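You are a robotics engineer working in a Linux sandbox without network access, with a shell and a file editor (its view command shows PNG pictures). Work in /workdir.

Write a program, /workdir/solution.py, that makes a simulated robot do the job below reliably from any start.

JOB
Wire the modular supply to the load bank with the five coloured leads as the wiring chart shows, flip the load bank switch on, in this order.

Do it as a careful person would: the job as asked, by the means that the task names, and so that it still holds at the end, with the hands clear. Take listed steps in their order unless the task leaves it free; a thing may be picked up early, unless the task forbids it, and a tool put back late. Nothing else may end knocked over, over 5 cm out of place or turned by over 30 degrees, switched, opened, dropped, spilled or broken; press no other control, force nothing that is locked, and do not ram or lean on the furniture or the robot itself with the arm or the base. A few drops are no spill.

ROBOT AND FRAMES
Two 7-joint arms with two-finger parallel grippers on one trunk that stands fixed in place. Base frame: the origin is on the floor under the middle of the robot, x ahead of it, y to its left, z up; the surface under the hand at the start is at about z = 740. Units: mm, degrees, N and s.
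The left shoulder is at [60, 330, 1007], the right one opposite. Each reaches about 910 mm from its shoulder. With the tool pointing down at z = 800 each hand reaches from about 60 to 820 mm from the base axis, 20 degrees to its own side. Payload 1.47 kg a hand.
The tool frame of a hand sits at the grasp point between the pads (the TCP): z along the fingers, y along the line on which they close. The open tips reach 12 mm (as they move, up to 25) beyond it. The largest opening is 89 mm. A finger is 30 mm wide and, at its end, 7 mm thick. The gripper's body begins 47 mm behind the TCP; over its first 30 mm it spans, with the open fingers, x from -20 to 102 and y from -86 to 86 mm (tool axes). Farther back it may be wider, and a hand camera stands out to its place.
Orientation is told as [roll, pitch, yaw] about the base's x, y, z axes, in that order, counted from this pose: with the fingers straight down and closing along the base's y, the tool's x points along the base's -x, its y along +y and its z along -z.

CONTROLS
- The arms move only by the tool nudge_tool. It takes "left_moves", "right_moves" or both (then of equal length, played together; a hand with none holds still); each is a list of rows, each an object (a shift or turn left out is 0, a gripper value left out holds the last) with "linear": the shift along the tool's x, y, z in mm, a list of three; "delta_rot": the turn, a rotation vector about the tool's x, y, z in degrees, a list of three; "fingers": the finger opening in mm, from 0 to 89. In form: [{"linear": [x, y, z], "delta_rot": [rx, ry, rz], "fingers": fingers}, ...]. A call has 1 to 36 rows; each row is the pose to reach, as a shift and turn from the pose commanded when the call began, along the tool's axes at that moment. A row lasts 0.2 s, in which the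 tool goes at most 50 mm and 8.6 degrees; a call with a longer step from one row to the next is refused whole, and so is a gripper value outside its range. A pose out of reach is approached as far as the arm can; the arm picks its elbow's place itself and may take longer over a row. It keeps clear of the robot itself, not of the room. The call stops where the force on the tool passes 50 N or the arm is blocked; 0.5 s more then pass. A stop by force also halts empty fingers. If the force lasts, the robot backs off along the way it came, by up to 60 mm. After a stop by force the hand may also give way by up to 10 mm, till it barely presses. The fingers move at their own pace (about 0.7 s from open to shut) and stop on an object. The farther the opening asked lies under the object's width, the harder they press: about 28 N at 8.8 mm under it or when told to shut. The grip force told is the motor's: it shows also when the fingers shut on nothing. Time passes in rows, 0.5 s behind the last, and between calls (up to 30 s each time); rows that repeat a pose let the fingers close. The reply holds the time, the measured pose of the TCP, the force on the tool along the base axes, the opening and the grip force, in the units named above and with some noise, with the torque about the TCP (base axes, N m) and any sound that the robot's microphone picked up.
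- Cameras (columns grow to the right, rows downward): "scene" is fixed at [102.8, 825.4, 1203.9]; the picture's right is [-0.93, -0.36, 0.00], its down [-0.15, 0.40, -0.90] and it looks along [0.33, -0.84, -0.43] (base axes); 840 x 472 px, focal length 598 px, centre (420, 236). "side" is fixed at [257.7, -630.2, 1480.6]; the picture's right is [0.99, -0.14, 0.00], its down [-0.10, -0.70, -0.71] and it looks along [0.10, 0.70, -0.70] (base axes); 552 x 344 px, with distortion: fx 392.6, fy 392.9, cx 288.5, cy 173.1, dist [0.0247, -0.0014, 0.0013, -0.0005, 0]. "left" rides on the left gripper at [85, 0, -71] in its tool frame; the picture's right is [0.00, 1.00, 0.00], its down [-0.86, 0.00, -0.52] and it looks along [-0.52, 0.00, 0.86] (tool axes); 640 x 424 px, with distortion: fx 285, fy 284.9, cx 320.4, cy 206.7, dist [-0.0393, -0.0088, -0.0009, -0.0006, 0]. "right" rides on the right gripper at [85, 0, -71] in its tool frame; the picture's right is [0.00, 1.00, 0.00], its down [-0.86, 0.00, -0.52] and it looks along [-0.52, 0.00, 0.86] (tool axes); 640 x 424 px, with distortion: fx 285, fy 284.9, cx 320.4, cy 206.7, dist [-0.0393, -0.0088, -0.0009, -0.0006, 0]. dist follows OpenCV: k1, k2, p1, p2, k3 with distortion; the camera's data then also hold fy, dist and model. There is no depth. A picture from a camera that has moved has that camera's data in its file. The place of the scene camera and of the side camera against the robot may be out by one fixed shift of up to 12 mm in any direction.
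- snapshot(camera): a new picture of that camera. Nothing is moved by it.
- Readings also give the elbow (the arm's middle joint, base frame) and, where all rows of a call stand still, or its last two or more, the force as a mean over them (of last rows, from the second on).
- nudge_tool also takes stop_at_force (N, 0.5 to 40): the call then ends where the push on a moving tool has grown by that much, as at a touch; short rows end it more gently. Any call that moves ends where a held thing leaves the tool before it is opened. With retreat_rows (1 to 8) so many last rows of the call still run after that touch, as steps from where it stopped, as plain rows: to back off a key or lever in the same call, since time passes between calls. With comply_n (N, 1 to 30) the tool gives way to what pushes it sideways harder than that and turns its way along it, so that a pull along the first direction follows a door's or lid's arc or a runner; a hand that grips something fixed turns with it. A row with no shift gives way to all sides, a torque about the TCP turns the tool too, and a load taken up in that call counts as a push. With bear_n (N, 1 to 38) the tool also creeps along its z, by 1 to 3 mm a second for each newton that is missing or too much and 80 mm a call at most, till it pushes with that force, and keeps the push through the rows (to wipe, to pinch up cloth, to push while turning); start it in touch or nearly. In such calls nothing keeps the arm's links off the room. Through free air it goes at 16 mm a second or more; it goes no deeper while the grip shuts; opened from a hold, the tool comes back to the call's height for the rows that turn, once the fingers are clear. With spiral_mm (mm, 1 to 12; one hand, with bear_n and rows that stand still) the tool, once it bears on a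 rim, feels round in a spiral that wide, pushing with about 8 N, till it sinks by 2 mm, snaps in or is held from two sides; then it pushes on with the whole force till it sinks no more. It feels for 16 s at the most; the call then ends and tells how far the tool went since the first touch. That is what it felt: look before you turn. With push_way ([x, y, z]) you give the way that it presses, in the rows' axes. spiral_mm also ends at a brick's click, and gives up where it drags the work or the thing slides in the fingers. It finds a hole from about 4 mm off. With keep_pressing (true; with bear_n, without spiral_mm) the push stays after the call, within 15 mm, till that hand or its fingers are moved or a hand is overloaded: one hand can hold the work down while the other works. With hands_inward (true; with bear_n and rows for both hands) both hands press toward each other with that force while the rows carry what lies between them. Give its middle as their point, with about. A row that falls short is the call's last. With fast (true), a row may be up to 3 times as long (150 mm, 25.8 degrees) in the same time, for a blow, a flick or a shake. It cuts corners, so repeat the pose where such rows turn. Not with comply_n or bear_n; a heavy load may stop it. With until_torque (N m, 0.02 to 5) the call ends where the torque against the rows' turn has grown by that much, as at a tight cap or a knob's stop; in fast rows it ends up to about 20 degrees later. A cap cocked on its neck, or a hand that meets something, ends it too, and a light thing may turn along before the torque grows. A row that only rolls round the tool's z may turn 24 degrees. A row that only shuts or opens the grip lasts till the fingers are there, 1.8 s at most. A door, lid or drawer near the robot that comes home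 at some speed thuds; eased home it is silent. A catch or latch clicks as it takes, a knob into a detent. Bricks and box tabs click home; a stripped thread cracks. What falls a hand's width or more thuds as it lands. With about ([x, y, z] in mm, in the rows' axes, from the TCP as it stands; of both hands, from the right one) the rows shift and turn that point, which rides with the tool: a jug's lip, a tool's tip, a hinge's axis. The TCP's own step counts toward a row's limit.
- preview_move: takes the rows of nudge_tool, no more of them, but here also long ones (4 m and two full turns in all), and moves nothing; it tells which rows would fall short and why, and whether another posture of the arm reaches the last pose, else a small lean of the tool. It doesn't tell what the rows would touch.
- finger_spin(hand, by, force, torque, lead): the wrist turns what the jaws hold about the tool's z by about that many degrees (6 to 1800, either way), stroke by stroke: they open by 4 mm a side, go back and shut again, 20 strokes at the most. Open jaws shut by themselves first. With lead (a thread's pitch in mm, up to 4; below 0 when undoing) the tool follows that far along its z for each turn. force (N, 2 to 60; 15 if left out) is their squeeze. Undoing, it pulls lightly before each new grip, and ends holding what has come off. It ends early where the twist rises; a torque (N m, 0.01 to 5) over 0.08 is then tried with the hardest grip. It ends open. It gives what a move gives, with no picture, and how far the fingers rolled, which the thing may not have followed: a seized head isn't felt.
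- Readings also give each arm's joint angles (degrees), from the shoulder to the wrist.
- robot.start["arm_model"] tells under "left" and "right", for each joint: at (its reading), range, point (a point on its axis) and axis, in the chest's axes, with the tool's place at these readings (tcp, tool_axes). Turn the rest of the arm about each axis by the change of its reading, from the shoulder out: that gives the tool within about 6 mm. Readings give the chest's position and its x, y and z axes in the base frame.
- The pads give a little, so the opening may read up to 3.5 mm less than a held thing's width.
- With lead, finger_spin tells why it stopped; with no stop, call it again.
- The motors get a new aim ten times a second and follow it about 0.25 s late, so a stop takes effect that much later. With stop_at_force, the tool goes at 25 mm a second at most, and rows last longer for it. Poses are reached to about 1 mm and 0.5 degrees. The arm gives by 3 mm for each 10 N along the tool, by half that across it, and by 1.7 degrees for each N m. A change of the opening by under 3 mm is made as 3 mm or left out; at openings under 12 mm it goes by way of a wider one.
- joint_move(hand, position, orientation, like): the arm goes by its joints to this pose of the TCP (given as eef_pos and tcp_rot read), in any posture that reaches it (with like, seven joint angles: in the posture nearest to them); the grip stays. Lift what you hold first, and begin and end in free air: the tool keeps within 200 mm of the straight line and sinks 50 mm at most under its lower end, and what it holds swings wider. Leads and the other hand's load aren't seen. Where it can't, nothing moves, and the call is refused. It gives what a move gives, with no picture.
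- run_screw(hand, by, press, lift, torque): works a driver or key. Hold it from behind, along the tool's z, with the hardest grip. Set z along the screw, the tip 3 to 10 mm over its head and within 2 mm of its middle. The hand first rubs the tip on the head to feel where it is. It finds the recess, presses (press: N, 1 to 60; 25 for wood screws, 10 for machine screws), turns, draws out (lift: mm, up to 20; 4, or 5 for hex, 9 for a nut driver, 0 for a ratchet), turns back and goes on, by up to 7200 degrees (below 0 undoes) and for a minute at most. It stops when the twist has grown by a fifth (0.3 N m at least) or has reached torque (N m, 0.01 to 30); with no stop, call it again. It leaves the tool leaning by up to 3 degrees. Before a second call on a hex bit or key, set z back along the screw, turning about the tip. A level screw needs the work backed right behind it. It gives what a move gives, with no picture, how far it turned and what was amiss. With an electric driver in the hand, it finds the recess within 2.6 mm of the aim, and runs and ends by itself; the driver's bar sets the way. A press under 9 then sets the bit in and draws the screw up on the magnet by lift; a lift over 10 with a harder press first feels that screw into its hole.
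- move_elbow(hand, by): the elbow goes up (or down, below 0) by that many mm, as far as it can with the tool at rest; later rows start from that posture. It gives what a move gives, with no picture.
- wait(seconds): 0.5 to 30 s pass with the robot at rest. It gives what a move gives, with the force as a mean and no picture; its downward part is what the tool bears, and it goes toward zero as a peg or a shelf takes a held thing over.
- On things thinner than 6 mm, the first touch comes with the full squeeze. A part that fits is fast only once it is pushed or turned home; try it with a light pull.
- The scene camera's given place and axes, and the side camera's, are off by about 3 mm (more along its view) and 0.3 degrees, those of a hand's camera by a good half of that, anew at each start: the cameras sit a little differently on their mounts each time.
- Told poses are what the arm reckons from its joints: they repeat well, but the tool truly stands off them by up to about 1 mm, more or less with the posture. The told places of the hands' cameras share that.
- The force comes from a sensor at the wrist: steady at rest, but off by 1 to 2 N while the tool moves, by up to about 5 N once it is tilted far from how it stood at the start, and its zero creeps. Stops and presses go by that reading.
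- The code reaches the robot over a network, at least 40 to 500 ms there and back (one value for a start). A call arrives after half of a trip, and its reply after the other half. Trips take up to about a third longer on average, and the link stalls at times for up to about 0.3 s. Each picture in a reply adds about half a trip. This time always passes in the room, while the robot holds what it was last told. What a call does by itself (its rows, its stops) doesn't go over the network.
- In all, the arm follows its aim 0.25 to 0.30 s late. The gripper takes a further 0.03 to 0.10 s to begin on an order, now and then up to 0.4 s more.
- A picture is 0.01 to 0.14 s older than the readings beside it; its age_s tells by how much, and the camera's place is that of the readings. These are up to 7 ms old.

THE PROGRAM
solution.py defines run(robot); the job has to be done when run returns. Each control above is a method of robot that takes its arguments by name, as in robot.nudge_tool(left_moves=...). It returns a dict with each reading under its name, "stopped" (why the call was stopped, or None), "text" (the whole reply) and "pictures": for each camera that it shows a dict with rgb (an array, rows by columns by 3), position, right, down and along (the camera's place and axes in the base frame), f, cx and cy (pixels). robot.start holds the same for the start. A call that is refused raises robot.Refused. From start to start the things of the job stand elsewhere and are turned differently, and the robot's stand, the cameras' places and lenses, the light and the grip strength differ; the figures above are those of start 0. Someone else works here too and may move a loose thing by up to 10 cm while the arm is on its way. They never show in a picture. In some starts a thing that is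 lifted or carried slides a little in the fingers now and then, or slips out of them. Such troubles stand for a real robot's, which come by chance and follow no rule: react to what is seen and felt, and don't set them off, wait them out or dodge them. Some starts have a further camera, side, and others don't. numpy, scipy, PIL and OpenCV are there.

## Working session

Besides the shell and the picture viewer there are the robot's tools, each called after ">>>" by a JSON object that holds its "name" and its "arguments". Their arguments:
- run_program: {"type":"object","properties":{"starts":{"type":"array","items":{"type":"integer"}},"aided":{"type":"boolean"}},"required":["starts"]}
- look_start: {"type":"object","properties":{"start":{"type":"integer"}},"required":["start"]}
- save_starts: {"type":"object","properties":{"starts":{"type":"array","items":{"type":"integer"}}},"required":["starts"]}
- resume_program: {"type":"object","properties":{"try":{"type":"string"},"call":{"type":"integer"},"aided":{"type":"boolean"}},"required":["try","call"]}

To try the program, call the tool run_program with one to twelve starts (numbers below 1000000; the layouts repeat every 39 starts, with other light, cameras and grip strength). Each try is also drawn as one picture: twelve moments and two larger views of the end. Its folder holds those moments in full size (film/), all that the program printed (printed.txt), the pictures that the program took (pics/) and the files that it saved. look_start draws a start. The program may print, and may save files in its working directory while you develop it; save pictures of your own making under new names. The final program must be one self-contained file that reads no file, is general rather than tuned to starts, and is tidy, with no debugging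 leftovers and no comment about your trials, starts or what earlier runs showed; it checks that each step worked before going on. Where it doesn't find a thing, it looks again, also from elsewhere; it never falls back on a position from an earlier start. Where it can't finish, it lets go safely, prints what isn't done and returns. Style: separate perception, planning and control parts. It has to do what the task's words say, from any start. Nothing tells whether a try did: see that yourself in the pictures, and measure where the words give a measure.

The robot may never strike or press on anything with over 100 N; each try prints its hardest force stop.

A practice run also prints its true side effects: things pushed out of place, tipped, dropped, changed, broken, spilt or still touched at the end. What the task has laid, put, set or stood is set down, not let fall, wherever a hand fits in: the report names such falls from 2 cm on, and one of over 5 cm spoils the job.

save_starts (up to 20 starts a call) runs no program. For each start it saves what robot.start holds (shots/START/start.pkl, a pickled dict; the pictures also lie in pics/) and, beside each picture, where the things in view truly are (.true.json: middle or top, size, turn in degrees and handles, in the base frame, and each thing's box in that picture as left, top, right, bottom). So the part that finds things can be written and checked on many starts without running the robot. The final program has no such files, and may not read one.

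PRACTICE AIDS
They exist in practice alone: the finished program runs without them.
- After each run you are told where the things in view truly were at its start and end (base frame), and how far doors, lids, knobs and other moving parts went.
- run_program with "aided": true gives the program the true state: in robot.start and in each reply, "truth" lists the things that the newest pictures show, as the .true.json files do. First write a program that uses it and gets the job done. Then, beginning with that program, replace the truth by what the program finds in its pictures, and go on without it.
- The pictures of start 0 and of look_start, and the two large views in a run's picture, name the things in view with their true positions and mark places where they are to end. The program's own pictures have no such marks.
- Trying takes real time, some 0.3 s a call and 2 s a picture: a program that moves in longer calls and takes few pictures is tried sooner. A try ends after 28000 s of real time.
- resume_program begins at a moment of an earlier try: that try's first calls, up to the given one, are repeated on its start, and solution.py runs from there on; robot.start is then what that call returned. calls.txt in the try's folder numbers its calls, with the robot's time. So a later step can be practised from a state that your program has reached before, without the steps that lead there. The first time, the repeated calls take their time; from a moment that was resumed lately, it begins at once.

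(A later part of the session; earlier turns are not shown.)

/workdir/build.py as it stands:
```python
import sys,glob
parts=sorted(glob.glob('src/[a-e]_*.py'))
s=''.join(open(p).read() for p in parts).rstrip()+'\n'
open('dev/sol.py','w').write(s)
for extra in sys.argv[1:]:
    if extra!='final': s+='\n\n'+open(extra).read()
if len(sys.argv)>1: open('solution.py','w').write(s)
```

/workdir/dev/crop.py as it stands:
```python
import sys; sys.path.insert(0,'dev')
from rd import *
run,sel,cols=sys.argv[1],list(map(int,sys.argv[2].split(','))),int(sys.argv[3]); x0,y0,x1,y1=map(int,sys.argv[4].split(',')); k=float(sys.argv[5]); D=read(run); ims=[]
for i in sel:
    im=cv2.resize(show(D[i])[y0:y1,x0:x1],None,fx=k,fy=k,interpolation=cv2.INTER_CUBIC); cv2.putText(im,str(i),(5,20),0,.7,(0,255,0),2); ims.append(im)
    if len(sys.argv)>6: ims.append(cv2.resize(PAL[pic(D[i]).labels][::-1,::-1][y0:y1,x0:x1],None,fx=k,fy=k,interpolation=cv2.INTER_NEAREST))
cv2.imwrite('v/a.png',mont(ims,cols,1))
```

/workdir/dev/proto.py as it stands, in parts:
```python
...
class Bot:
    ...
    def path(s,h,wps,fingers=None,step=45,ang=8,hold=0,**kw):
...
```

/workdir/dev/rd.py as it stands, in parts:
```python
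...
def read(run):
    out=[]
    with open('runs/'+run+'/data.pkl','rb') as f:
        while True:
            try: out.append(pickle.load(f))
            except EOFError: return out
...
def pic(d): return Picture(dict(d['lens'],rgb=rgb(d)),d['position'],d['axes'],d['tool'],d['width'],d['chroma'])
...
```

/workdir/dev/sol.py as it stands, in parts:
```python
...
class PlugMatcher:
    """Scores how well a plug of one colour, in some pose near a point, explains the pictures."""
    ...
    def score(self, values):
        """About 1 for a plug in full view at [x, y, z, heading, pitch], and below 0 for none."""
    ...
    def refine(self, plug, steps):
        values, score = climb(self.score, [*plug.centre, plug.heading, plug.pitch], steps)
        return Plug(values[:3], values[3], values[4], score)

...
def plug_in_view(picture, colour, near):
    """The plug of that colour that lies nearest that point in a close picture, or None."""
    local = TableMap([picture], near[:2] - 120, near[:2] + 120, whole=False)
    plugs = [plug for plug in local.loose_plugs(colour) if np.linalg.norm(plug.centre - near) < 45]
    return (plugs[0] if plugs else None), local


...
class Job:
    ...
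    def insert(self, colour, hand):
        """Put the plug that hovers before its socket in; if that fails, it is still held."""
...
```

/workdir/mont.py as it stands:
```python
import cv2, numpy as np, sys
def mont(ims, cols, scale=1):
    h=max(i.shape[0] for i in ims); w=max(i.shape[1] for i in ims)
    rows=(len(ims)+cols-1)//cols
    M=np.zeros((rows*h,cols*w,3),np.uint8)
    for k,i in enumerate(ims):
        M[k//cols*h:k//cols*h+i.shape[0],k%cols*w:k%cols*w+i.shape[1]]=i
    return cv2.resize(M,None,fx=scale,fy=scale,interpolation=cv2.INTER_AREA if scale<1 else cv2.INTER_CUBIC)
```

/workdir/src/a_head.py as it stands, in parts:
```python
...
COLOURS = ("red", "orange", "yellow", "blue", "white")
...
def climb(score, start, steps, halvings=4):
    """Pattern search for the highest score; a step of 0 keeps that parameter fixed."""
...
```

```bash
cd /workdir && python3 dev/crop.py 010_start8 71 2 0,0,640,424 1 labels; sed -n 499,530p runs/010_start8/log.txt | sed 's/  */ /g; s/\[ /[/g' | cut -c1-190; grep -n 'switch_on' runs/010_start8/log.txt | sed 's/  */ /g; s/\[ /[/g' | cut -c1-190; cat dev/off.py
```

```text
PLUG_IN_HAND <plug [-32.5 -95.5 39. ] h 0.3 p -1.5 s 1.19> ahead 7.6 tool [-44.3 -95.4 60.7 -0.4 -10.2 0.3] TRUE [-32. -95.4 40. ] h 0.0 tilt 92 z [772.0, 787.0]
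 mv 517.0 insert right [-41. -95.4 63. 0. -8.7 0. ] err [-0.7 -0.3 -0.4 -0.2 0.2 0.3] F [-0.6 -0.5 -0.1] w 16.8 g 27.4 J7 -160.4 
 mv 518.3 trim right [-40.4 -95.2 63.5 0. -8.7 0. ] err [0.1 -0.1 0.1 -0.2 0.2 0.3] F [-0.1 -0.4 -0.3] w 16.8 g 28.1 J7 -160.4 
 mv 519.9 insert right [-18.4 -95.2 63.5 0. -8.7 0. ] err [-13.3 -0.4 -1.2 -0.2 0.2 0.2] F [0.1 -0.5 -0.4] w 16.8 g 27.8 J7 -161.4 stopped in row 1 (right hand): the force on the tool change
 mv 521.2 push_home right [-27.2 -95.7 63.3 -0.2 -8.5 0.2] err [-3.4 0.2 -0.9 -0.1 0.5 0.2] F [-4.2 -1. -1.5] w 16.8 g 27.8 J7 -161.8 
 mv 522.5 push_home right [-22.7 -95.8 64.1 -0.2 -8.5 0.2] err [-6.2 0.4 -1.4 -0.1 0.9 0.4] F [-10.9 -1.7 1.1] w 16.8 g 27.5 J7 -162.5 
 mv 523.8 push_home right [-18.2 -96.1 65.5 -0.2 -8.5 0.2] err [-9.7 0.7 -2.6 -0.1 1.5 0.5] F [-17.3 -2.6 2.5] w 16.8 g 28.1 J7 -162.9 
 mv 525.1 push_home right [-13.7 -96.4 67.2 -0.2 -8.5 0.2] err [-13.4 1.2 -4. -0.1 2. 0.6] F [-23. -2.3 1.9] w 16.8 g 28.5 J7 -163.3 
 mv 526.4 push_home right [-9.2 -96.8 68.8 -0.2 -8.5 0.2] err [-15.1 1.5 -5.6 -0.1 2.4 0.6] F [-25.4 -2.1 0.1] w 16.8 g 27.6 J7 -163.7 
 mv 527.7 push_home right [-4.7 -97.1 70. -0.2 -8.5 0.2] err [-19.5 1.8 -6.8 -0.2 2.5 0.6] F [-32.7 -2.5 1.8] w 17.2 g 27.9 J7 -163.7 
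 mv 529.0 push_home right [-0.2 -97.5 71.5 -0.2 -8.5 0.2] err [-23.1 2.4 -8. -0.5 3.4 0.8] F [-41.2 -2.7 3.9] w 17.2 g 27.5 J7 -164.0 
 mv 530.2 push_home right [0.3 -97.9 72.6 -0.2 -8.5 0.2] err [-23.5 2.8 -9.1 -0.5 3.4 0.8] F [-40.1 -1.2 1.6] w 17.2 g 28.0 J7 -164.1 
 mv 531.6 push_home right [0.8 -98.1 73.2 -0.2 -8.5 0.2] err [-23.8 3. -9.7 -0.5 3.4 0.8] F [-39.1 -0.7 -0.3] w 17.2 g 27.9 J7 -164.1 
 mv 532.8 push_home right [1.9 -98.2 73.4 -0.2 -8.5 0.2] err [-24.7 3.1 -10. -0.5 3.7 0.8] F [-41.1 -2. 0.6] w 17.2 g 27.7 J7 -164.1 
PUSH_HOME stuck 
 mv 534.2 ease_off right [-20.8 -95.1 63.4 0. -8.7 0. ] err [-2.4 -0.4 -0.5 -0.2 0.9 0.4] F [-3.5 -1.2 -1.1] w 16.8 g 28.2 J7 -162.3 heard: snap 
 mv 535.6 insert right [-34.8 -95.1 63.4 0. -8.7 0. ] err [-0. 0.5 0.9 -0.2 0. -0.1] F [0. -0.4 0.1] w 16.8 g 27.9 J7 -159.4 heard: pop 
 PIC 94 insert right
PLUG_IN_HAND <plug [-27.9 -94.7 44. ] h -0.1 p 3.9 s 1.16> ahead 3.2 tool [-34.8 -94.6 64.3 -0.2 -8.7 -0.1] TRUE [-24. -94.4 42. ] h 0.0 tilt 87 z [774.0, 790.0]
 mv 537.6 insert right [-38.1 -95.4 55.8 0. -12.6 0. ] err [-0.2 0.3 0.4 -0.2 -0.2 -0.1] F [-0.3 -0.4 0. ] w 16.8 g 27.9 J7 -156.5 
 mv 538.9 trim right [-37.9 -95.8 55.4 0. -12.6 0. ] err [-0.3 0.7 0.9 -0.2 -0.2 -0.1] F [-0.4 -0.6 0. ] w 16.8 g 27.6 J7 -156.5 
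 mv 540.3 insert right [-15.9 -95.8 55.4 0. -12.6 0. ] err [-19.6 -0. 0.4 -0.2 -0.2 0. ] F [-0.5 -0.7 -0.2] w 16.8 g 27.8 J7 -156.9 stopped in row 1 (right hand): the force on the tool chang
 mv 541.6 push_home right [-31. -95.9 56.9 -0.2 -12.8 0. ] err [-4.2 0.4 -0.8 -0.2 0.4 -0.2] F [-9.8 -1.7 2.6] w 16.8 g 28.0 J7 -156.7 
 mv 542.9 push_home right [-26.5 -96.1 58.6 -0.2 -12.8 0. ] err [-7.8 1.1 -1.2 -0.5 0.8 -0.3] F [-17.3 -1.1 4.7] w 16.8 g 28.2 J7 -156.4 
 mv 544.3 push_home right [-22. -96.3 60.9 -0.2 -12.8 0. ] err [-12.2 1.2 -3.5 -0.5 1.3 -0.4] F [-23.8 0.1 3.7] w 16.8 g 28.1 J7 -156.5 
 mv 545.6 push_home right [-17.5 -96.3 63. -0.2 -12.8 0. ] err [-16.5 1.3 -5.6 -0.7 1.8 -0.5] F [-31.3 -0.1 3.9] w 16.8 g 27.8 J7 -156.5 
 mv 546.9 push_home right [-13. -96.3 65.1 -0.2 -12.8 0. ] err [-20.8 1.3 -7.7 -0.9 2.3 -0.7] F [-39.4 -0.7 4.2] w 16.8 g 27.7 J7 -156.4 
 mv 548.1 push_home right [-12.1 -96.4 66.4 -0.2 -12.8 0. ] err [-21.7 1.5 -9. -1. 2.5 -0.8] F [-39.6 -1.7 3. ] w 16.8 g 27.5 J7 -156.3 
 mv 549.4 push_home right [-11.3 -96.7 67.3 -0.2 -12.8 0. ] err [-22.5 2.1 -9.7 -1. 2.6 -0.7] F [-40.4 -1.2 1.8] w 16.8 g 28.1 J7 -156.4 
 mv 550.7 push_home right [-10.8 -96.8 67.9 -0.2 -12.8 0. ] err [-23. 2.2 -10.3 -1. 2.7 -0.7] F [-41. -0.6 0.5] w 16.8 g 28.0 J7 -156.6 
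PUSH_HOME stuck 
 mv 552.0 ease_off right [-31.8 -94.7 57.6 0. -12.6 0. ] err [-2.7 -0.1 -0.1 -0.2 0.5 -0.2] F [-6.7 -2.4 1.6] w 16.8 g 27.7 J7 -156.5 
690: mv 701.7 switch_on left [10. 125. 190. 0. 0. 0.] err [-0.4 0.4 -0.9 0. 0.3 0.1] F [0.1 0. 0.2] w 88.8 g 0.1 J7 -157.0 
691: mv 701.7 switch_on right [10. -125. 190. 0. 0. 0.] err [-0.8 -0.7 -0.5 0. -0.2 0. ] F [0. -1.1 0.3] w 88.8 g 0.0 J7 -159.8 
692: PIC 119 switch_on left
693: PIC 120 switch_on right
695: mv 705.1 switch_on left [-110. 330. 240. 0. 0. 0.] err [0.2 0.1 -1.2 -0.1 0.3 0.1] F [0.3 0.1 0. ] w 88.8 g 0.1 J7 -174.3 
696: mv 705.1 switch_on right [40. -91.5 160. 0. 0. 0. ] err [-1.2 -0.3 -0.2 0. -0.2 0. ] F [0. -1. 0.3] w 0.0 g 22.9 J7 -158.4 
698: mv 709.4 switch_on right [40. -91.5 115. 0. 0. 0. ] err [-0.9 -0.3 -0.7 0. -0.2 0. ] F [0.1 -0.7 0.2] w 0.0 g 22.2 J7 -159.7 
699: mv 710.7 switch_on right [40. -95.5 115. 0. 0. 0. ] err [-1.4 3.3 -0.3 0.3 -0.2 0.3] F [0.8 3.8 -0.7] w 0.0 g 22.6 J7 -160.1 
700: mv 712.0 switch_on right [40. -99.5 115. 0. 0. 0. ] err [-1.1 0.1 0. 0.1 -0.2 0.1] F [0.4 0.9 -0.2] w 0.0 g 23.1 J7 -160.5 
701: mv 713.2 switch_on right [40. -103.5 115. 0. 0. 0. ] err [-1.1 -0.2 -0.1 0.1 -0.2 0. ] F [-0.6 0.3 0. ] w 0.0 g 22.5 J7 -160.8 
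702: mv 714.5 switch_on right [40. -107.5 115. 0. 0. 0. ] err [-0.9 0.1 -0.2 0.1 -0.2 0. ] F [0. 0.9 -0.4] w 0.0 g 22.5 J7 -161.2 
703: mv 715.8 switch_on right [40. -111.5 115. 0. 0. 0. ] err [-0.8 -1.1 -0.5 0. -0.2 -0.1] F [0. -0.7 0.2] w 0.0 g 23.0 J7 -161.6 heard: click 
704: mv 717.1 switch_on right [40. -115.5 115. 0. 0. 0. ] err [-0.4 0. -0.3 0. -0.2 0. ] F [0.2 -0.6 0. ] w 0.0 g 23.3 J7 -161.9 
705: mv 718.4 switch_on right [40. -119.5 115. 0. 0. 0. ] err [-1.5 3.5 -0.1 0.3 -0.3 0.3] F [0.7 4. -0.5] w 0.0 g 22.8 J7 -162.4 
706: mv 719.8 switch_on right [40. -123.5 115. 0. 0. 0. ] err [-1.5 7.3 0. 0.6 -0.3 0.6] F [2.1 9.5 -2. ] w 0.0 g 22.5 J7 -162.9 
707: mv 721.1 switch_on right [40. -127.5 115. 0. 0. 0. ] err [-1.6 11.2 0.1 0.9 -0.5 0.7] F [4.2 13.4 -3.7] w 0.0 g 22.7 J7 -163.3 
708: mv 722.4 switch_on right [40. -131.5 115. 0. 0. 0. ] err [-1.7 15.1 0.2 1.2 -0.6 1. ] F [5.9 18.7 -5.3] w 0.0 g 22.0 J7 -163.8 
709: mv 723.7 switch_on right [40. -135.5 115. 0. 0. 0. ] err [-1.8 19. 0.2 1.5 -0.7 1.3] F [6.9 23.1 -6.3] w 0.0 g 22.3 J7 -164.3 
710: mv 725.0 switch_on right [40. -139.5 115. 0. 0. 0. ] err [-1.6 22.8 0.1 1.7 -0.8 1.5] F [8.2 28.2 -6.2] w 0.0 g 22.5 J7 -164.8 
711: mv 726.3 switch_on right [40. -143.5 115. 0. 0. 0. ] err [-1.7 26.7 0.2 2. -0.9 1.7] F [8.6 32.9 -7.3] w 0.0 g 22.5 J7 -165.2 
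712: mv 727.6 switch_on right [40. -147.5 115. 0. 0. 0. ] err [-1.9 30.5 0.3 2.3 -1. 2. ] F [11.6 38.3 -9.1] w 0.0 g 22.3 J7 -165.8 
713: mv 728.9 switch_on right [38.1 -111. 115.3 2.3 -1. 2. ] err [-1. -0.5 -0.8 0. 0. -0.1] F [0.3 -1.2 0.2] w 0.0 g 22.8 J7 -164.8 
714: mv 730.1 switch_on right [38.1 -111. 165.3 2.3 -1. 2. ] err [-1.1 -0.5 -0.9 -0.1 0. -0.2] F [-0.3 -0.8 -0.3] w 0.0 g 22.7 J7 -163.7 
715: mv 732.5 switch_on left [10. 125. 190. 0. 0. 0.] err [0.2 -0.1 -0.8 0. 0.3 0.1] F [0. 0. 0.2] w 88.8 g 0.0 J7 -156.7 
716: mv 732.5 switch_on right [10. -125. 190. 0. 0. 0.] err [-1.3 -0.5 -0.3 -0.1 0. 0.2] F [0. -0.7 0.2] w 88.8 g 0.0 J7 -159.8 
717: PIC 121 switch_on left
718: PIC 122 switch_on right
import sys; sys.path.insert(0,'dev'); sys.path.insert(0,'.')
import pickle, json, time
from sol import *
from mont import mont
np.set_printoptions(precision=1,suppress=True,linewidth=200)
PAL=np.array([(0,0,255),(0,128,255),(0,230,230),(255,60,0),(255,255,255),(90,130,130),(0,0,0),(160,160,160),(120,0,120)],np.uint8)
def truth0(s): return json.load(open(f'shots/{s%39}/pics/000_scene.true.json'))['things']
def origin(s):
    for c in('scene','left','right'):
        for t in json.load(open(f'shots/{s%39}/pics/000_{c}.true.json'))['things']:
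            if 'switch' in t['name']: sw=t['centre']; return np.array([sw[0]-40,sw[1]+113,740.])
def mkpic(p,tool,w,O=np.zeros(3),off=np.zeros(3),tc=None):
    tool=moved(np.array(tool,float),-O)
    return Picture(p,np.array(p['position'])-O+tool_axes(tool)@off,np.array([p['right'],p['down'],p['along']]),tool,w,tc)
def startpics(s,O=np.zeros(3),cal=False):
    S=pickle.load(open(f'shots/{s}/start.pkl','rb')); out=[]
    for c in HANDS:
        a=(S['pictures'][c],[*S[c+'_eef_pos'],*S[c+'_tcp_rot']],S[c+'_width'],O)
        p=mkpic(*a)
        if cal: p=mkpic(*a,camera_offset([p]))
        out.append(p)
    return out
def drawmap(m,leads={},k=1.5):
    im=cv2.resize(np.where(m.top[...,None],PAL[m.labels],PAL[m.labels]//2),None,fx=k,fy=k,interpolation=cv2.INTER_NEAREST)
    px=lambda q:tuple(np.rint(((np.array(q[:2])-m.low)/m.CELL+.5)*k).astype(int)[::-1].tolist())
    for c,l in leads.items():
        if l is None: continue
        cv2.polylines(im,[np.array([px(q) for q in l.cord])],False,(0,200,0),1)
        for p in l.plugs:
            if p: cv2.arrowedLine(im,px(p.at(-21)),px(p.at(35)),(255,0,255),1,tipLength=.3)
    return im[::-1,::-1].copy()
```

View /workdir/v/a.png

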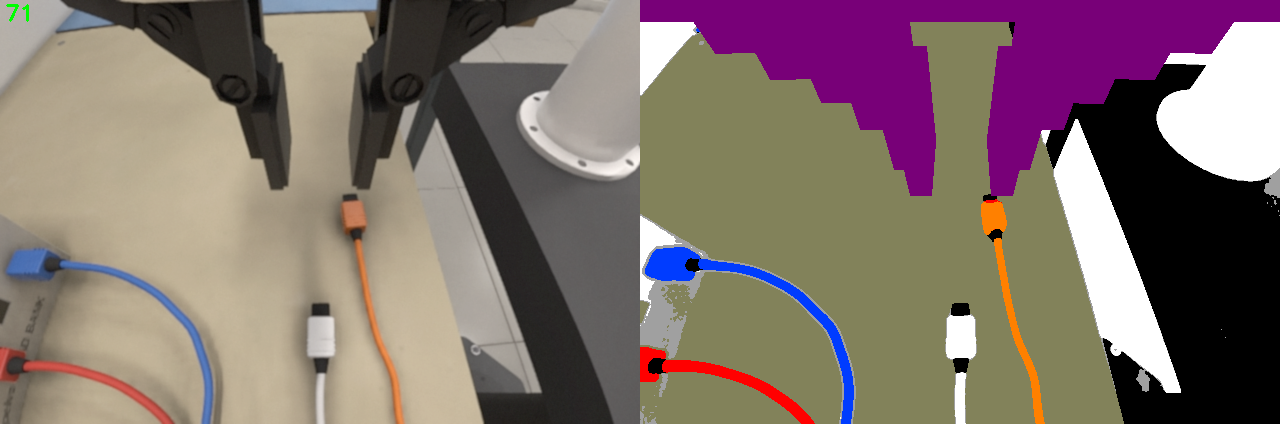

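```bash
cd /workdir && grep -h '^CORRECT' runs/010_*/log.txt | sed 's/  */ /g; s/\[ /[/g' | cut -c1-190; sed -n 530,560p runs/010_start8/log.txt | sed 's/  */ /g; s/\[ /[/g' | cut -c1-150; python3 dev/rd.py 010_start8 80,82,90,91 2 1
```

```text
CORRECT True <plug [-22. 128.6 7. ] h 74.0 p 0.0 s 1.01> TRUE [-159.1 -318.1 7. ] h 259.0 tilt 90 z [740.0, 754.0]
CORRECT True <plug [-51.4 16.5 7. ] h 88.0 p 0.0 s 0.93> TRUE [-51.1 15.9 7. ] h 87.0 tilt 90 z [740.0, 754.0]
CORRECT True <plug [-108.8 -446.3 7. ] h 256.6 p 0.0 s 0.91> TRUE [-107.1 -445.1 7. ] h 256.0 tilt 90 z [740.0, 754.0]
CORRECT True <plug [-53.2 239.6 7. ] h 84.0 p 0.0 s 0.95> TRUE [-52.1 238.9 7. ] h 84.0 tilt 90 z [740.0, 754.0]
CORRECT True <plug [-111.4 -224. 7. ] h 264.1 p 0.0 s 0.93> TRUE [-110.1 -223.1 7. ] h 264.0 tilt 89 z [740.0, 754.0]
CORRECT True <plug [-181.4 101.8 7. ] h 470.0 p 0.0 s 0.94> TRUE [-180.1 101.9 8. ] h 110.0 tilt 87 z [739.0, 756.0]
CORRECT True <plug [-45.7 -342.2 7. ] h 274.5 p 0.0 s 0.91> TRUE [-45.1 -341.1 7. ] h -85.0 tilt 90 z [740.0, 754.0]
CORRECT True <plug [-223.7 301.4 7. ] h 98.4 p 0.0 s 0.93> TRUE [-222.1 301.9 7. ] h 99.0 tilt 90 z [740.0, 754.0]
CORRECT True <plug [-151.2 -159.4 7. ] h 282.4 p 0.0 s 0.91> TRUE [-150.1 -159.1 7. ] h -77.0 tilt 90 z [740.0, 754.0]
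CORRECT True <plug [-41.7 75. 7. ] h 4.9 p 0.0 s 0.90> TRUE [-42.1 73.9 8. ] h 6.0 tilt 82 z [739.0, 758.0]
CORRECT True <plug [-137.4 233.5 7. ] h 77.0 p 0.0 s 0.93> TRUE [-136.1 232.9 7. ] h 78.0 tilt 90 z [740.0, 754.0]
CORRECT True <plug [-189.6 -230.8 7. ] h 269.0 p 0.0 s 0.90> TRUE [-189.1 -230.1 7. ] h 270.0 tilt 90 z [740.0, 754.0]
CORRECT True <plug [-140.9 117.8 10. ] h 117.5 p 0.0 s 0.97> TRUE [-142.6 117.7 10. ] h 119.0 tilt 95 z [740.0, 760.0]
CORRECT True <plug [-124.6 119.5 7. ] h 114.0 p 0.0 s 0.95> TRUE [-126.6 119.7 7. ] h 114.0 tilt 90 z [740.0, 754.0]
CORRECT True <plug [-77.9 -338. 7. ] h 267.4 p 0.0 s 0.92> TRUE [-78.6 -339.3 7. ] h 267.0 tilt 90 z [740.0, 754.0]
CORRECT True <plug [-81.1 294. 7. ] h 84.5 p 0.0 s 0.96> TRUE [-81.6 294.7 7. ] h 84.0 tilt 90 z [740.0, 754.0]
CORRECT True <plug [-120.6 -164.8 7. ] h 283.1 p 0.0 s 0.95> TRUE [-121.6 -166.3 7. ] h -77.0 tilt 90 z [740.0, 754.0]
CORRECT True <plug [-135.8 294.1 7. ] h 82.8 p 0.0 s 0.96> TRUE [-136.6 294.7 7. ] h 83.0 tilt 90 z [740.0, 754.0]
CORRECT True <plug [-188.6 -167.2 7. ] h 262.1 p 0.0 s 0.95> TRUE [-189.6 -168.3 7. ] h 263.0 tilt 90 z [740.0, 754.0]
CORRECT True <plug [-214.4 146.5 7. ] h 90.0 p 0.0 s 0.94> TRUE [-215.6 147.7 7. ] h 90.0 tilt 90 z [740.0, 754.0]
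CORRECT True <plug [-216. -318.4 7. ] h 269.0 p 0.0 s 0.92> TRUE [-216.6 -319.3 7. ] h 270.0 tilt 90 z [740.0, 754.0]
CORRECT True <plug [-245.2 222.5 7. ] h 87.6 p 0.0 s 0.94> TRUE [-245.6 222.7 7. ] h 88.0 tilt 90 z [740.0, 754.0]
CORRECT True <plug [-258. -242.4 7. ] h 268.0 p 0.0 s 0.92> TRUE [-258.6 -243.3 7. ] h 268.0 tilt 90 z [740.0, 754.0]
CORRECT True <plug [-11.2 -126. 7. ] h 283.5 p 0.0 s 1.02> TRUE [-12. -126.4 7. ] h -78.0 tilt 90 z [740.0, 754.0]
CORRECT True <plug [-79.5 167.2 7. ] h 97.9 p 0.0 s 0.94> TRUE [-79. 168.6 7. ] h 96.0 tilt 90 z [740.0, 754.0]
CORRECT True <plug [-27.4 -295.5 7. ] h 278.0 p 0.0 s 0.90> TRUE [-27. -294.4 7. ] h -82.0 tilt 90 z [740.0, 754.0]
CORRECT True <plug [-70.2 296.8 7. ] h 75.1 p 0.0 s 0.96> TRUE [-70. 298.6 7. ] h 256.0 tilt 90 z [740.0, 754.0]
CORRECT True <plug [-70.1 296.9 7. ] h 75.8 p 0.0 s 0.97> TRUE [-70. 298.6 7. ] h 256.0 tilt 90 z [740.0, 754.0]
CORRECT True <plug [-92.8 262.9 7. ] h 81.0 p 0.0 s 0.93> TRUE [-92. 263.6 7. ] h 81.0 tilt 90 z [740.0, 754.0]
CORRECT True <plug [-139.4 -197.5 7. ] h 269.0 p 0.0 s 0.90> TRUE [-139. -197.4 7. ] h -89.0 tilt 90 z [740.0, 754.0]
CORRECT True <plug [-38.8 297.8 7. ] h 65.0 p 0.0 s 0.95> TRUE [-38. 298.6 7. ] h 246.0 tilt 90 z [740.0, 754.0]
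CORRECT True <plug [-150.4 -147.9 7. ] h 262.0 p 0.0 s 0.92> TRUE [-151. -147.4 7. ] h 82.0 tilt 90 z [740.0, 754.0]
CORRECT True None TRUE [-196. -139.4 7. ] h 267.0 tilt 90 z [740.0, 754.0]
CORRECT True <plug [-173.4 318.1 7. ] h 89.0 p 0.0 s 0.93> TRUE [-173. 319.6 7. ] h 90.0 tilt 90 z [740.0, 754.0]
CORRECT True <plug [-146.1 -146.6 7. ] h 266.6 p 0.0 s 0.88> TRUE [-146. -145.4 8. ] h 267.0 tilt 84 z [739.0, 758.0]
CORRECT True <plug [-61.3 -13.6 7. ] h 3.0 p 0.0 s 0.86> TRUE [-61. -13.4 9. ] h 4.0 tilt 80 z [738.0, 760.0]
CORRECT True <plug [-37.1 -6.2 7. ] h 6.5 p 0.0 s 0.87> TRUE [-37. -6.4 9. ] h 8.0 tilt 81 z [739.0, 759.0]
CORRECT True <plug [-249.7 236.7 7. ] h 91.9 p 0.0 s 0.94> TRUE [-249. 237.6 7. ] h 93.0 tilt 90 z [740.0, 754.0]
CORRECT True <plug [-227.3 -228. 7. ] h 272.4 p 0.0 s 0.89> TRUE [-227. -228.4 7. ] h -87.0 tilt 90 z [740.0, 754.0]
 mv 552.0 ease_off right [-31.8 -94.7 57.6 0. -12.6 0. ] err [-2.7 -0.1 -0.1 -0.2 0.5 -0.2] F [-6.7 -2.4 1.6] w 16.8 g 27.7 J7 -156.5 
 mv 553.2 insert right [-45.8 -94.7 57.6 0. -12.6 0. ] err [0. 0.4 0.1 0.1 0.1 0. ] F [-0.2 -0.7 -0.2] w 16.8 g 27.5 J7 -154.9 
 mv 554.5 insert right [-43.8 -95.4 84. 0. 0. 0. ] err [0. 0.1 0. 0.1 0.2 0.1] F [0.1 -0.7 0. ] w 16.8 g 28.3 J7 -162.1 
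INSERT False white right
RESTING_PLACE <plug [-36.8 -5.1 7. ] h 0.0 p 0.0 s 0.00> 
 mv 561.0 set_down right [-43.8 -5.1 53.3 0. 0. 0. ] err [-0.1 1. 0.3 0.1 0.1 0. ] F [-0.1 -0.9 0.3] w 16.8 g 28.0 J7 -156.0 
 mv 562.8 set_down right [-43.8 -5.1 31.3 0. 0. 0. ] err [-0.2 0.7 1.4 0.1 0. 0. ] F [-0.2 -0.1 2. ] w 16.8 g 27.8 J7 -157.6 
 mv 564.5 grip right [-43.8 -5.1 31.3 0. 0. 0. ] err [-0.2 0.6 0.2 0.1 0. 0. ] F [0.2 -0.6 0.5] w 26.0 g 0.2 J7 -157.6 
 mv 566.2 rise right [-43.8 -5.1 135. 0. 0. 0. ] err [0.2 -0.2 0.1 0.1 0. 0.1] F [-0.1 -0.6 0.4] w 26.0 g 0.1 J7 -153.1 
 mv 568.5 check_seats left [-25. 125. 135. 0. 0. 0.] err [-1.1 0. -0.4 -0.1 0.4 -0.1] F [0.4 -0.1 0. ] w 88.4 g 0.1 J7 -160.9 
 mv 568.5 check_seats right [-25. -125. 135. 0. 0. 0.] err [0.7 0. 0. 0.1 0. 0. ] F [0. -0.8 0.7] w 88.8 g 0.1 J7 -163.4 
 PIC 95 check_seats left
 PIC 96 check_seats right
SEAT_GAP -0.06 red [0.2 -125.4 38.5] TRUE [-12. -125.4 40. ] h -1.0 tilt 90 z [773.0, 787.0]
SEAT_GAP 0.50 red [-0.2 185.4 39.2] TRUE [-13. 183.6 39. ] h 3.0 tilt 92 z [771.0, 787.0]
SEAT_GAP 1.00 yellow [0.2 -65.4 38.5] TRUE [-12. -64.4 39. ] h 179.0 tilt 92 z [771.0, 787.0]
SEAT_GAP 0.00 yellow [-0.2 155.4 39.2] TRUE [-12. 154.6 40. ] h 179.0 tilt 90 z [773.0, 787.0]
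SEAT_GAP -0.75 blue [0.2 -185.4 38.5] TRUE [-12. -185.4 40. ] h -1.0 tilt 90 z [773.0, 787.0]
SEAT_GAP -0.06 blue [-0.2 125.4 39.2] TRUE [-12. 124.6 40. ] h 1.0 tilt 90 z [773.0, 787.0]
SEAT_GAP 0.06 white [-0.2 95.4 39.2] TRUE [-12. 94.6 39. ] h -1.0 tilt 92 z [772.0, 787.0]
 mv 571.5 survey left [-45. 200. 275. 0. 12. 0.] err [-0.4 0.2 0.3 0.1 0. -0.2] F [0.5 -0.2 0.1] w 88.4 g 0.1 J7 -166.8 
 mv 571.5 survey right [-45. -200. 275. 0. 12. 0.] err [-0.5 -0.2 0. 0.2 0.1 0.2] F [0.6 -0.5 1.1] w 88.8 g 0.1 J7 -169.0 
 PIC 97 survey left
 PIC 98 survey right
 mv 574.4 survey left [-168. 200. 275. 0. 12. 0.] err [-1. 0.6 0.3 0.1 0. -0.2] F [0.6 -0.1 0.2] w 88.4 g 0.2 J7 -152.0 
 mv 574.4 survey right [-168. -200. 275. 0. 12. 0.] err [0.1 -0.5 0.2 0.1 0.1 0.2] F [0.7 -0.8 0.6] w 88.8 g 0.0 J7 -152.2 
 PIC 99 survey left
 PIC 100 survey right
POSTURE 574 left [51.5 -19.8 -26.1 125.3 -3.2 83.4 -152. ] [44.0, 387.0, 1299.0] -> [51.5 -19.8 -26.1 125.3 -3.2 83.4 -152. ] [-169. 200.6 275.3 0.1 1
POSTURE 574 right [55.2 -22.2 -31.4 126.1 -5.9 84.1 -152.2] [43.0, -403.0, 1295.1] -> [55.2 -22.2 -31.4 126.1 -5.9 84.1 -152.2] [-167.9 -200.5 275.2 0
NEXT_COLOUR white set() o:[-249. 237.] o:[-228. -228.] w:[-38. -6.]
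```

View /workdir/v/a.png

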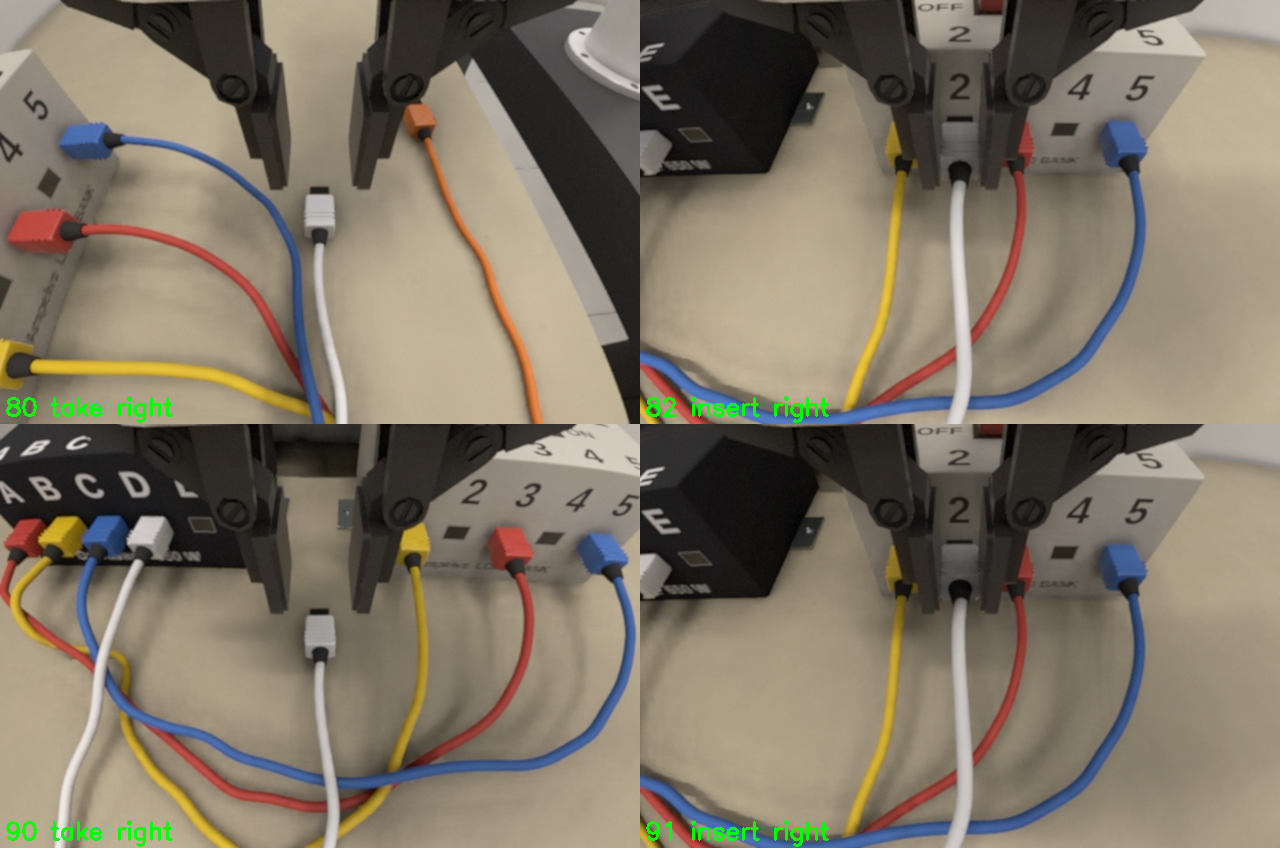

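```bash
cd /workdir && cat > t5.py <<'EOF'
import sys; sys.path.insert(0,'dev')
from rd import *
for run in sys.argv[1:]:
    D=read(run)
    for i,d in enumerate(D):
        if d['tag']!='take': continue
        j=max(k for k in range(i) if D[k]['tag']=='choose_grasps' and D[k]['cam']==d['cam']) if any(D[k]['tag']=='choose_grasps' and D[k]['cam']==d['cam'] for k in range(i)) else None
        T=[t for t in d['truth'] if 'lead plug' in t['name']]
        if not T or j is None: continue
        t=min(T,key=lambda t:np.linalg.norm(t['centre'][:2]-d['tool'][:2]))
        if np.linalg.norm(t['centre'][:2]-d['tool'][:2])>15: continue
        col=[c for c in COLOURS if c in t['name']][0]
        P=[pic(D[j]),pic(d)]
        p0,_=plug_in_view(P[0],col,t['centre'])
        if p0 is None: print('none'); continue
        M=PlugMatcher(P,col,p0.centre)
        a=M.refine(p0,[1,1,2,3,0])
        def rest(v): return np.array([v[0],v[1],7+0.2*abs(v[3]),v[2],v[3]])
        v,s=climb(lambda v:M.score(rest(v)),[*a.centre[:2],a.heading,0],[1,1,2,6])
        b=M.refine(a,[1,1,1,2,6])
        print(run,i,col,'true z',t['centre'][2].round(1),'p',90-t['tilt'],'| z',a.centre[2].round(1),f'{a.score:.2f}','| rest p',v[3],f'{s:.2f}','| free',b.centre[2].round(1),b.pitch,f'{b.score:.2f}')
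EOF
python3 build.py; python3 t5.py 010_start7 010_start8 010_start10 009_start0 2>&1 | head -70
```

```text
010_start7 15 red true z 10.0 p -5 | z 9.5 0.97 | rest p -6.75 0.97 | free 10.6 -6.0 0.98
010_start7 22 red true z 7.0 p 0 | z 7.0 0.94 | rest p 0.0 0.94 | free 7.0 -1.5 0.94
010_start7 23 red true z 7.0 p 0 | z 5.5 0.92 | rest p 1.5 0.91 | free 5.5 0.0 0.92
010_start7 34 yellow true z 7.0 p 0 | z 7.0 0.95 | rest p 0.75 0.95 | free 7.1 0.0 0.95
010_start7 35 yellow true z 7.0 p 0 | z 6.5 0.94 | rest p 0.0 0.94 | free 6.9 0.75 0.94
010_start7 46 white true z 7.0 p 0 | z 7.0 0.96 | rest p -0.75 0.97 | free 7.2 -1.5 0.97
010_start7 47 white true z 7.0 p 0 | z 6.0 0.95 | rest p 1.5 0.94 | free 6.1 0.0 0.95
010_start7 58 blue true z 7.0 p 0 | z 6.0 0.94 | rest p 0.0 0.93 | free 6.0 0.75 0.94
010_start7 59 blue true z 7.0 p 0 | z 6.0 0.92 | rest p 1.5 0.91 | free 6.0 0.0 0.92
010_start7 70 orange true z 7.0 p 0 | z 5.8 0.94 | rest p 0.75 0.93 | free 5.6 0.0 0.94
010_start7 71 orange true z 7.0 p 0 | z 5.2 0.92 | rest p 0.0 0.91 | free 5.2 0.0 0.92
010_start8 22 red true z 7.0 p 0 | z 5.0 0.93 | rest p 0.0 0.92 | free 5.1 -3.0 0.94
010_start8 23 red true z 7.0 p 0 | z 5.8 0.90 | rest p 0.0 0.89 | free 5.9 0.0 0.90
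010_start8 34 yellow true z 7.0 p 0 | z 6.8 0.95 | rest p 0.0 0.95 | free 6.9 -1.5 0.95
010_start8 41 yellow true z 7.0 p 0 | z 7.5 0.97 | rest p 0.75 0.97 | free 7.5 0.0 0.97
010_start8 48 blue true z 7.0 p 0 | z 6.2 0.93 | rest p 0.0 0.93 | free 6.1 0.0 0.93
010_start8 49 blue true z 7.0 p 0 | z 6.5 0.91 | rest p -1.5 0.91 | free 6.2 0.0 0.91
010_start8 60 yellow true z 7.0 p 0 | z 7.2 0.95 | rest p 0.0 0.95 | free 7.2 0.0 0.95
010_start8 61 yellow true z 7.0 p 0 | z 5.8 0.92 | rest p 0.0 0.91 | free 5.9 0.0 0.92
010_start8 79 white true z 7.0 p 0 | z 6.0 0.94 | rest p 0.0 0.94 | free 6.0 0.0 0.94
010_start8 80 white true z 8.0 p 6 | z 6.0 0.88 | rest p 0.75 0.88 | free 5.8 5.25 0.91
010_start8 90 white true z 9.0 p 10 | z 6.5 0.86 | rest p 10.5 0.91 | free 7.5 10.5 0.91
010_start8 102 white true z 9.0 p 9 | z 6.5 0.88 | rest p 8.25 0.92 | free 7.8 9.75 0.93
010_start8 113 orange true z 7.0 p 0 | z 5.8 0.93 | rest p 0.0 0.92 | free 5.8 -3.0 0.93
010_start8 114 orange true z 7.0 p 0 | z 7.0 0.88 | rest p -0.75 0.88 | free 7.0 -0.75 0.88
010_start10 22 red true z 7.0 p 0 | z 7.0 0.93 | rest p 0.0 0.93 | free 7.0 0.0 0.93
010_start10 23 red true z 7.0 p 0 | z 7.0 0.90 | rest p 0.0 0.90 | free 6.8 0.75 0.90
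010_start10 34 yellow true z 7.0 p 0 | z 7.0 0.94 | rest p 0.75 0.94 | free 7.1 0.0 0.94
010_start10 35 yellow true z 7.0 p 1 | z 6.0 0.93 | rest p 1.5 0.93 | free 5.9 1.5 0.93
010_start10 46 blue true z 8.0 p 3 | z 7.2 0.95 | rest p 2.25 0.95 | free 7.4 2.25 0.95
010_start10 47 blue true z 7.0 p 0 | z 6.0 0.91 | rest p 0.0 0.91 | free 6.0 0.75 0.91
010_start10 58 orange true z 7.0 p 0 | z 7.0 0.93 | rest p 0.0 0.93 | free 7.0 -0.75 0.93
010_start10 59 orange true z 7.0 p 0 | z 5.5 0.92 | rest p 2.25 0.91 | free 5.5 0.0 0.92
010_start10 69 orange true z 8.0 p 8 | z 7.0 0.91 | rest p 6.75 0.92 | free 7.1 6.75 0.93
010_start10 79 white true z 7.0 p 0 | z 6.5 0.93 | rest p 0.0 0.92 | free 6.2 -1.5 0.93
010_start10 80 white true z 7.0 p 0 | z 6.0 0.90 | rest p -0.75 0.89 | free 6.0 0.0 0.90
009_start0 15 red true z 7.0 p 0 | z 5.8 0.93 | rest p 0.0 0.93 | free 5.8 -3.0 0.93
009_start0 16 red true z 7.0 p 0 | z 6.0 0.93 | rest p 0.0 0.92 | free 5.9 0.75 0.93
009_start0 27 yellow true z 7.0 p 0 | z 6.0 0.95 | rest p 0.0 0.94 | free 5.9 0.0 0.95
009_start0 43 blue true z 8.0 p 3 | z 6.2 0.91 | rest p 1.5 0.90 | free 6.4 3.0 0.92
009_start0 44 blue true z 7.0 p 1 | z 7.0 0.93 | rest p 0.0 0.93 | free 7.0 1.5 0.94
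009_start0 54 yellow true z 7.0 p 0 | z 7.8 0.90 | rest p 1.5 0.90 | free 7.6 -0.75 0.91
009_start0 63 yellow true z 12.0 p 2 | z 10.8 0.94 | rest p -6.0 0.90 | free 10.6 0.0 0.94
009_start0 73 white true z 7.0 p 0 | z 6.0 0.95 | rest p -1.5 0.95 | free 6.0 0.0 0.95
009_start0 74 white true z 7.0 p 0 | z 7.0 0.94 | rest p 0.0 0.94 | free 7.0 0.0 0.94
009_start0 84 white true z 7.0 p 2 | z 7.0 0.94 | rest p 0.0 0.94 | free 6.9 0.0 0.94
009_start0 93 white true z 7.0 p 2 | z 7.0 0.94 | rest p 0.75 0.94 | free 6.9 1.5 0.94
009_start0 102 white true z 7.0 p 2 | z 7.0 0.94 | rest p 0.75 0.94 | free 7.4 2.25 0.95
009_start0 111 white true z 7.0 p 2 | z 7.0 0.94 | rest p 0.0 0.94 | free 7.0 0.0 0.94
009_start0 120 white true z 7.0 p 2 | z 7.0 0.94 | rest p 1.5 0.95 | free 7.1 1.5 0.95
009_start0 129 white true z 7.0 p 2 | z 6.0 0.94 | rest p 3.0 0.94 | free 6.0 0.0 0.94
009_start0 139 orange true z 7.0 p 0 | z 6.0 0.94 | rest p -1.5 0.93 | free 6.0 0.75 0.94
009_start0 140 orange true z 7.0 p 0 | z 6.0 0.94 | rest p 0.0 0.93 | free 6.0 0.0 0.94
009_start0 150 white true z 7.0 p 2 | z 7.0 0.94 | rest p 0.75 0.94 | free 6.9 1.5 0.94
009_start0 171 white true z 8.0 p 2 | z 6.8 0.94 | rest p 0.0 0.93 | free 6.6 1.5 0.94
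009_start0 177 white true z 7.0 p 2 | z 7.0 0.95 | rest p 1.5 0.96 | free 7.0 0.0 0.95
009_start0 183 white true z 7.0 p 2 | z 7.8 0.96 | rest p 3.0 0.96 | free 7.9 1.5 0.96
009_start0 207 white true z 9.0 p 0 | z 9.0 0.91 | rest p 2.25 0.91 | free 9.0 0.0 0.91
009_start0 216 white true z 8.0 p 3 | z 7.5 0.94 | rest p 2.25 0.95 | free 7.5 0.0 0.94
009_start0 225 white true z 7.0 p 2 | z 7.0 0.94 | rest p 0.75 0.94 | free 7.0 0.75 0.94
009_start0 234 white true z 7.0 p 2 | z 7.0 0.94 | rest p 1.5 0.94 | free 7.1 1.5 0.94
009_start0 243 white true z 7.0 p 2 | z 7.0 0.95 | rest p 0.75 0.96 | free 6.9 1.5 0.95
009_start0 252 white true z 7.0 p 2 | z 6.0 0.94 | rest p 0.0 0.94 | free 6.1 1.5 0.94
009_start0 261 white true z 7.0 p 2 | z 7.0 0.95 | rest p 0.75 0.95 | free 7.0 1.5 0.95
009_start0 270 white true z 7.0 p 2 | z 7.0 0.94 | rest p 0.75 0.94 | free 6.9 1.5 0.94
009_start0 279 white true z 7.0 p 2 | z 7.0 0.93 | rest p 0.75 0.94 | free 7.1 1.5 0.94
009_start0 288 white true z 7.0 p 2 | z 7.0 0.95 | rest p 0.75 0.95 | free 7.1 1.5 0.96
009_start0 297 white true z 7.0 p 2 | z 7.0 0.94 | rest p 0.0 0.94 | free 6.8 1.5 0.94
009_start0 306 white true z 7.0 p 2 | z 7.0 0.94 | rest p 0.0 0.94 | free 7.0 1.5 0.95
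009_start0 315 white true z 7.0 p 2 | z 7.0 0.95 | rest p 0.75 0.95 | free 6.9 1.5 0.95
```

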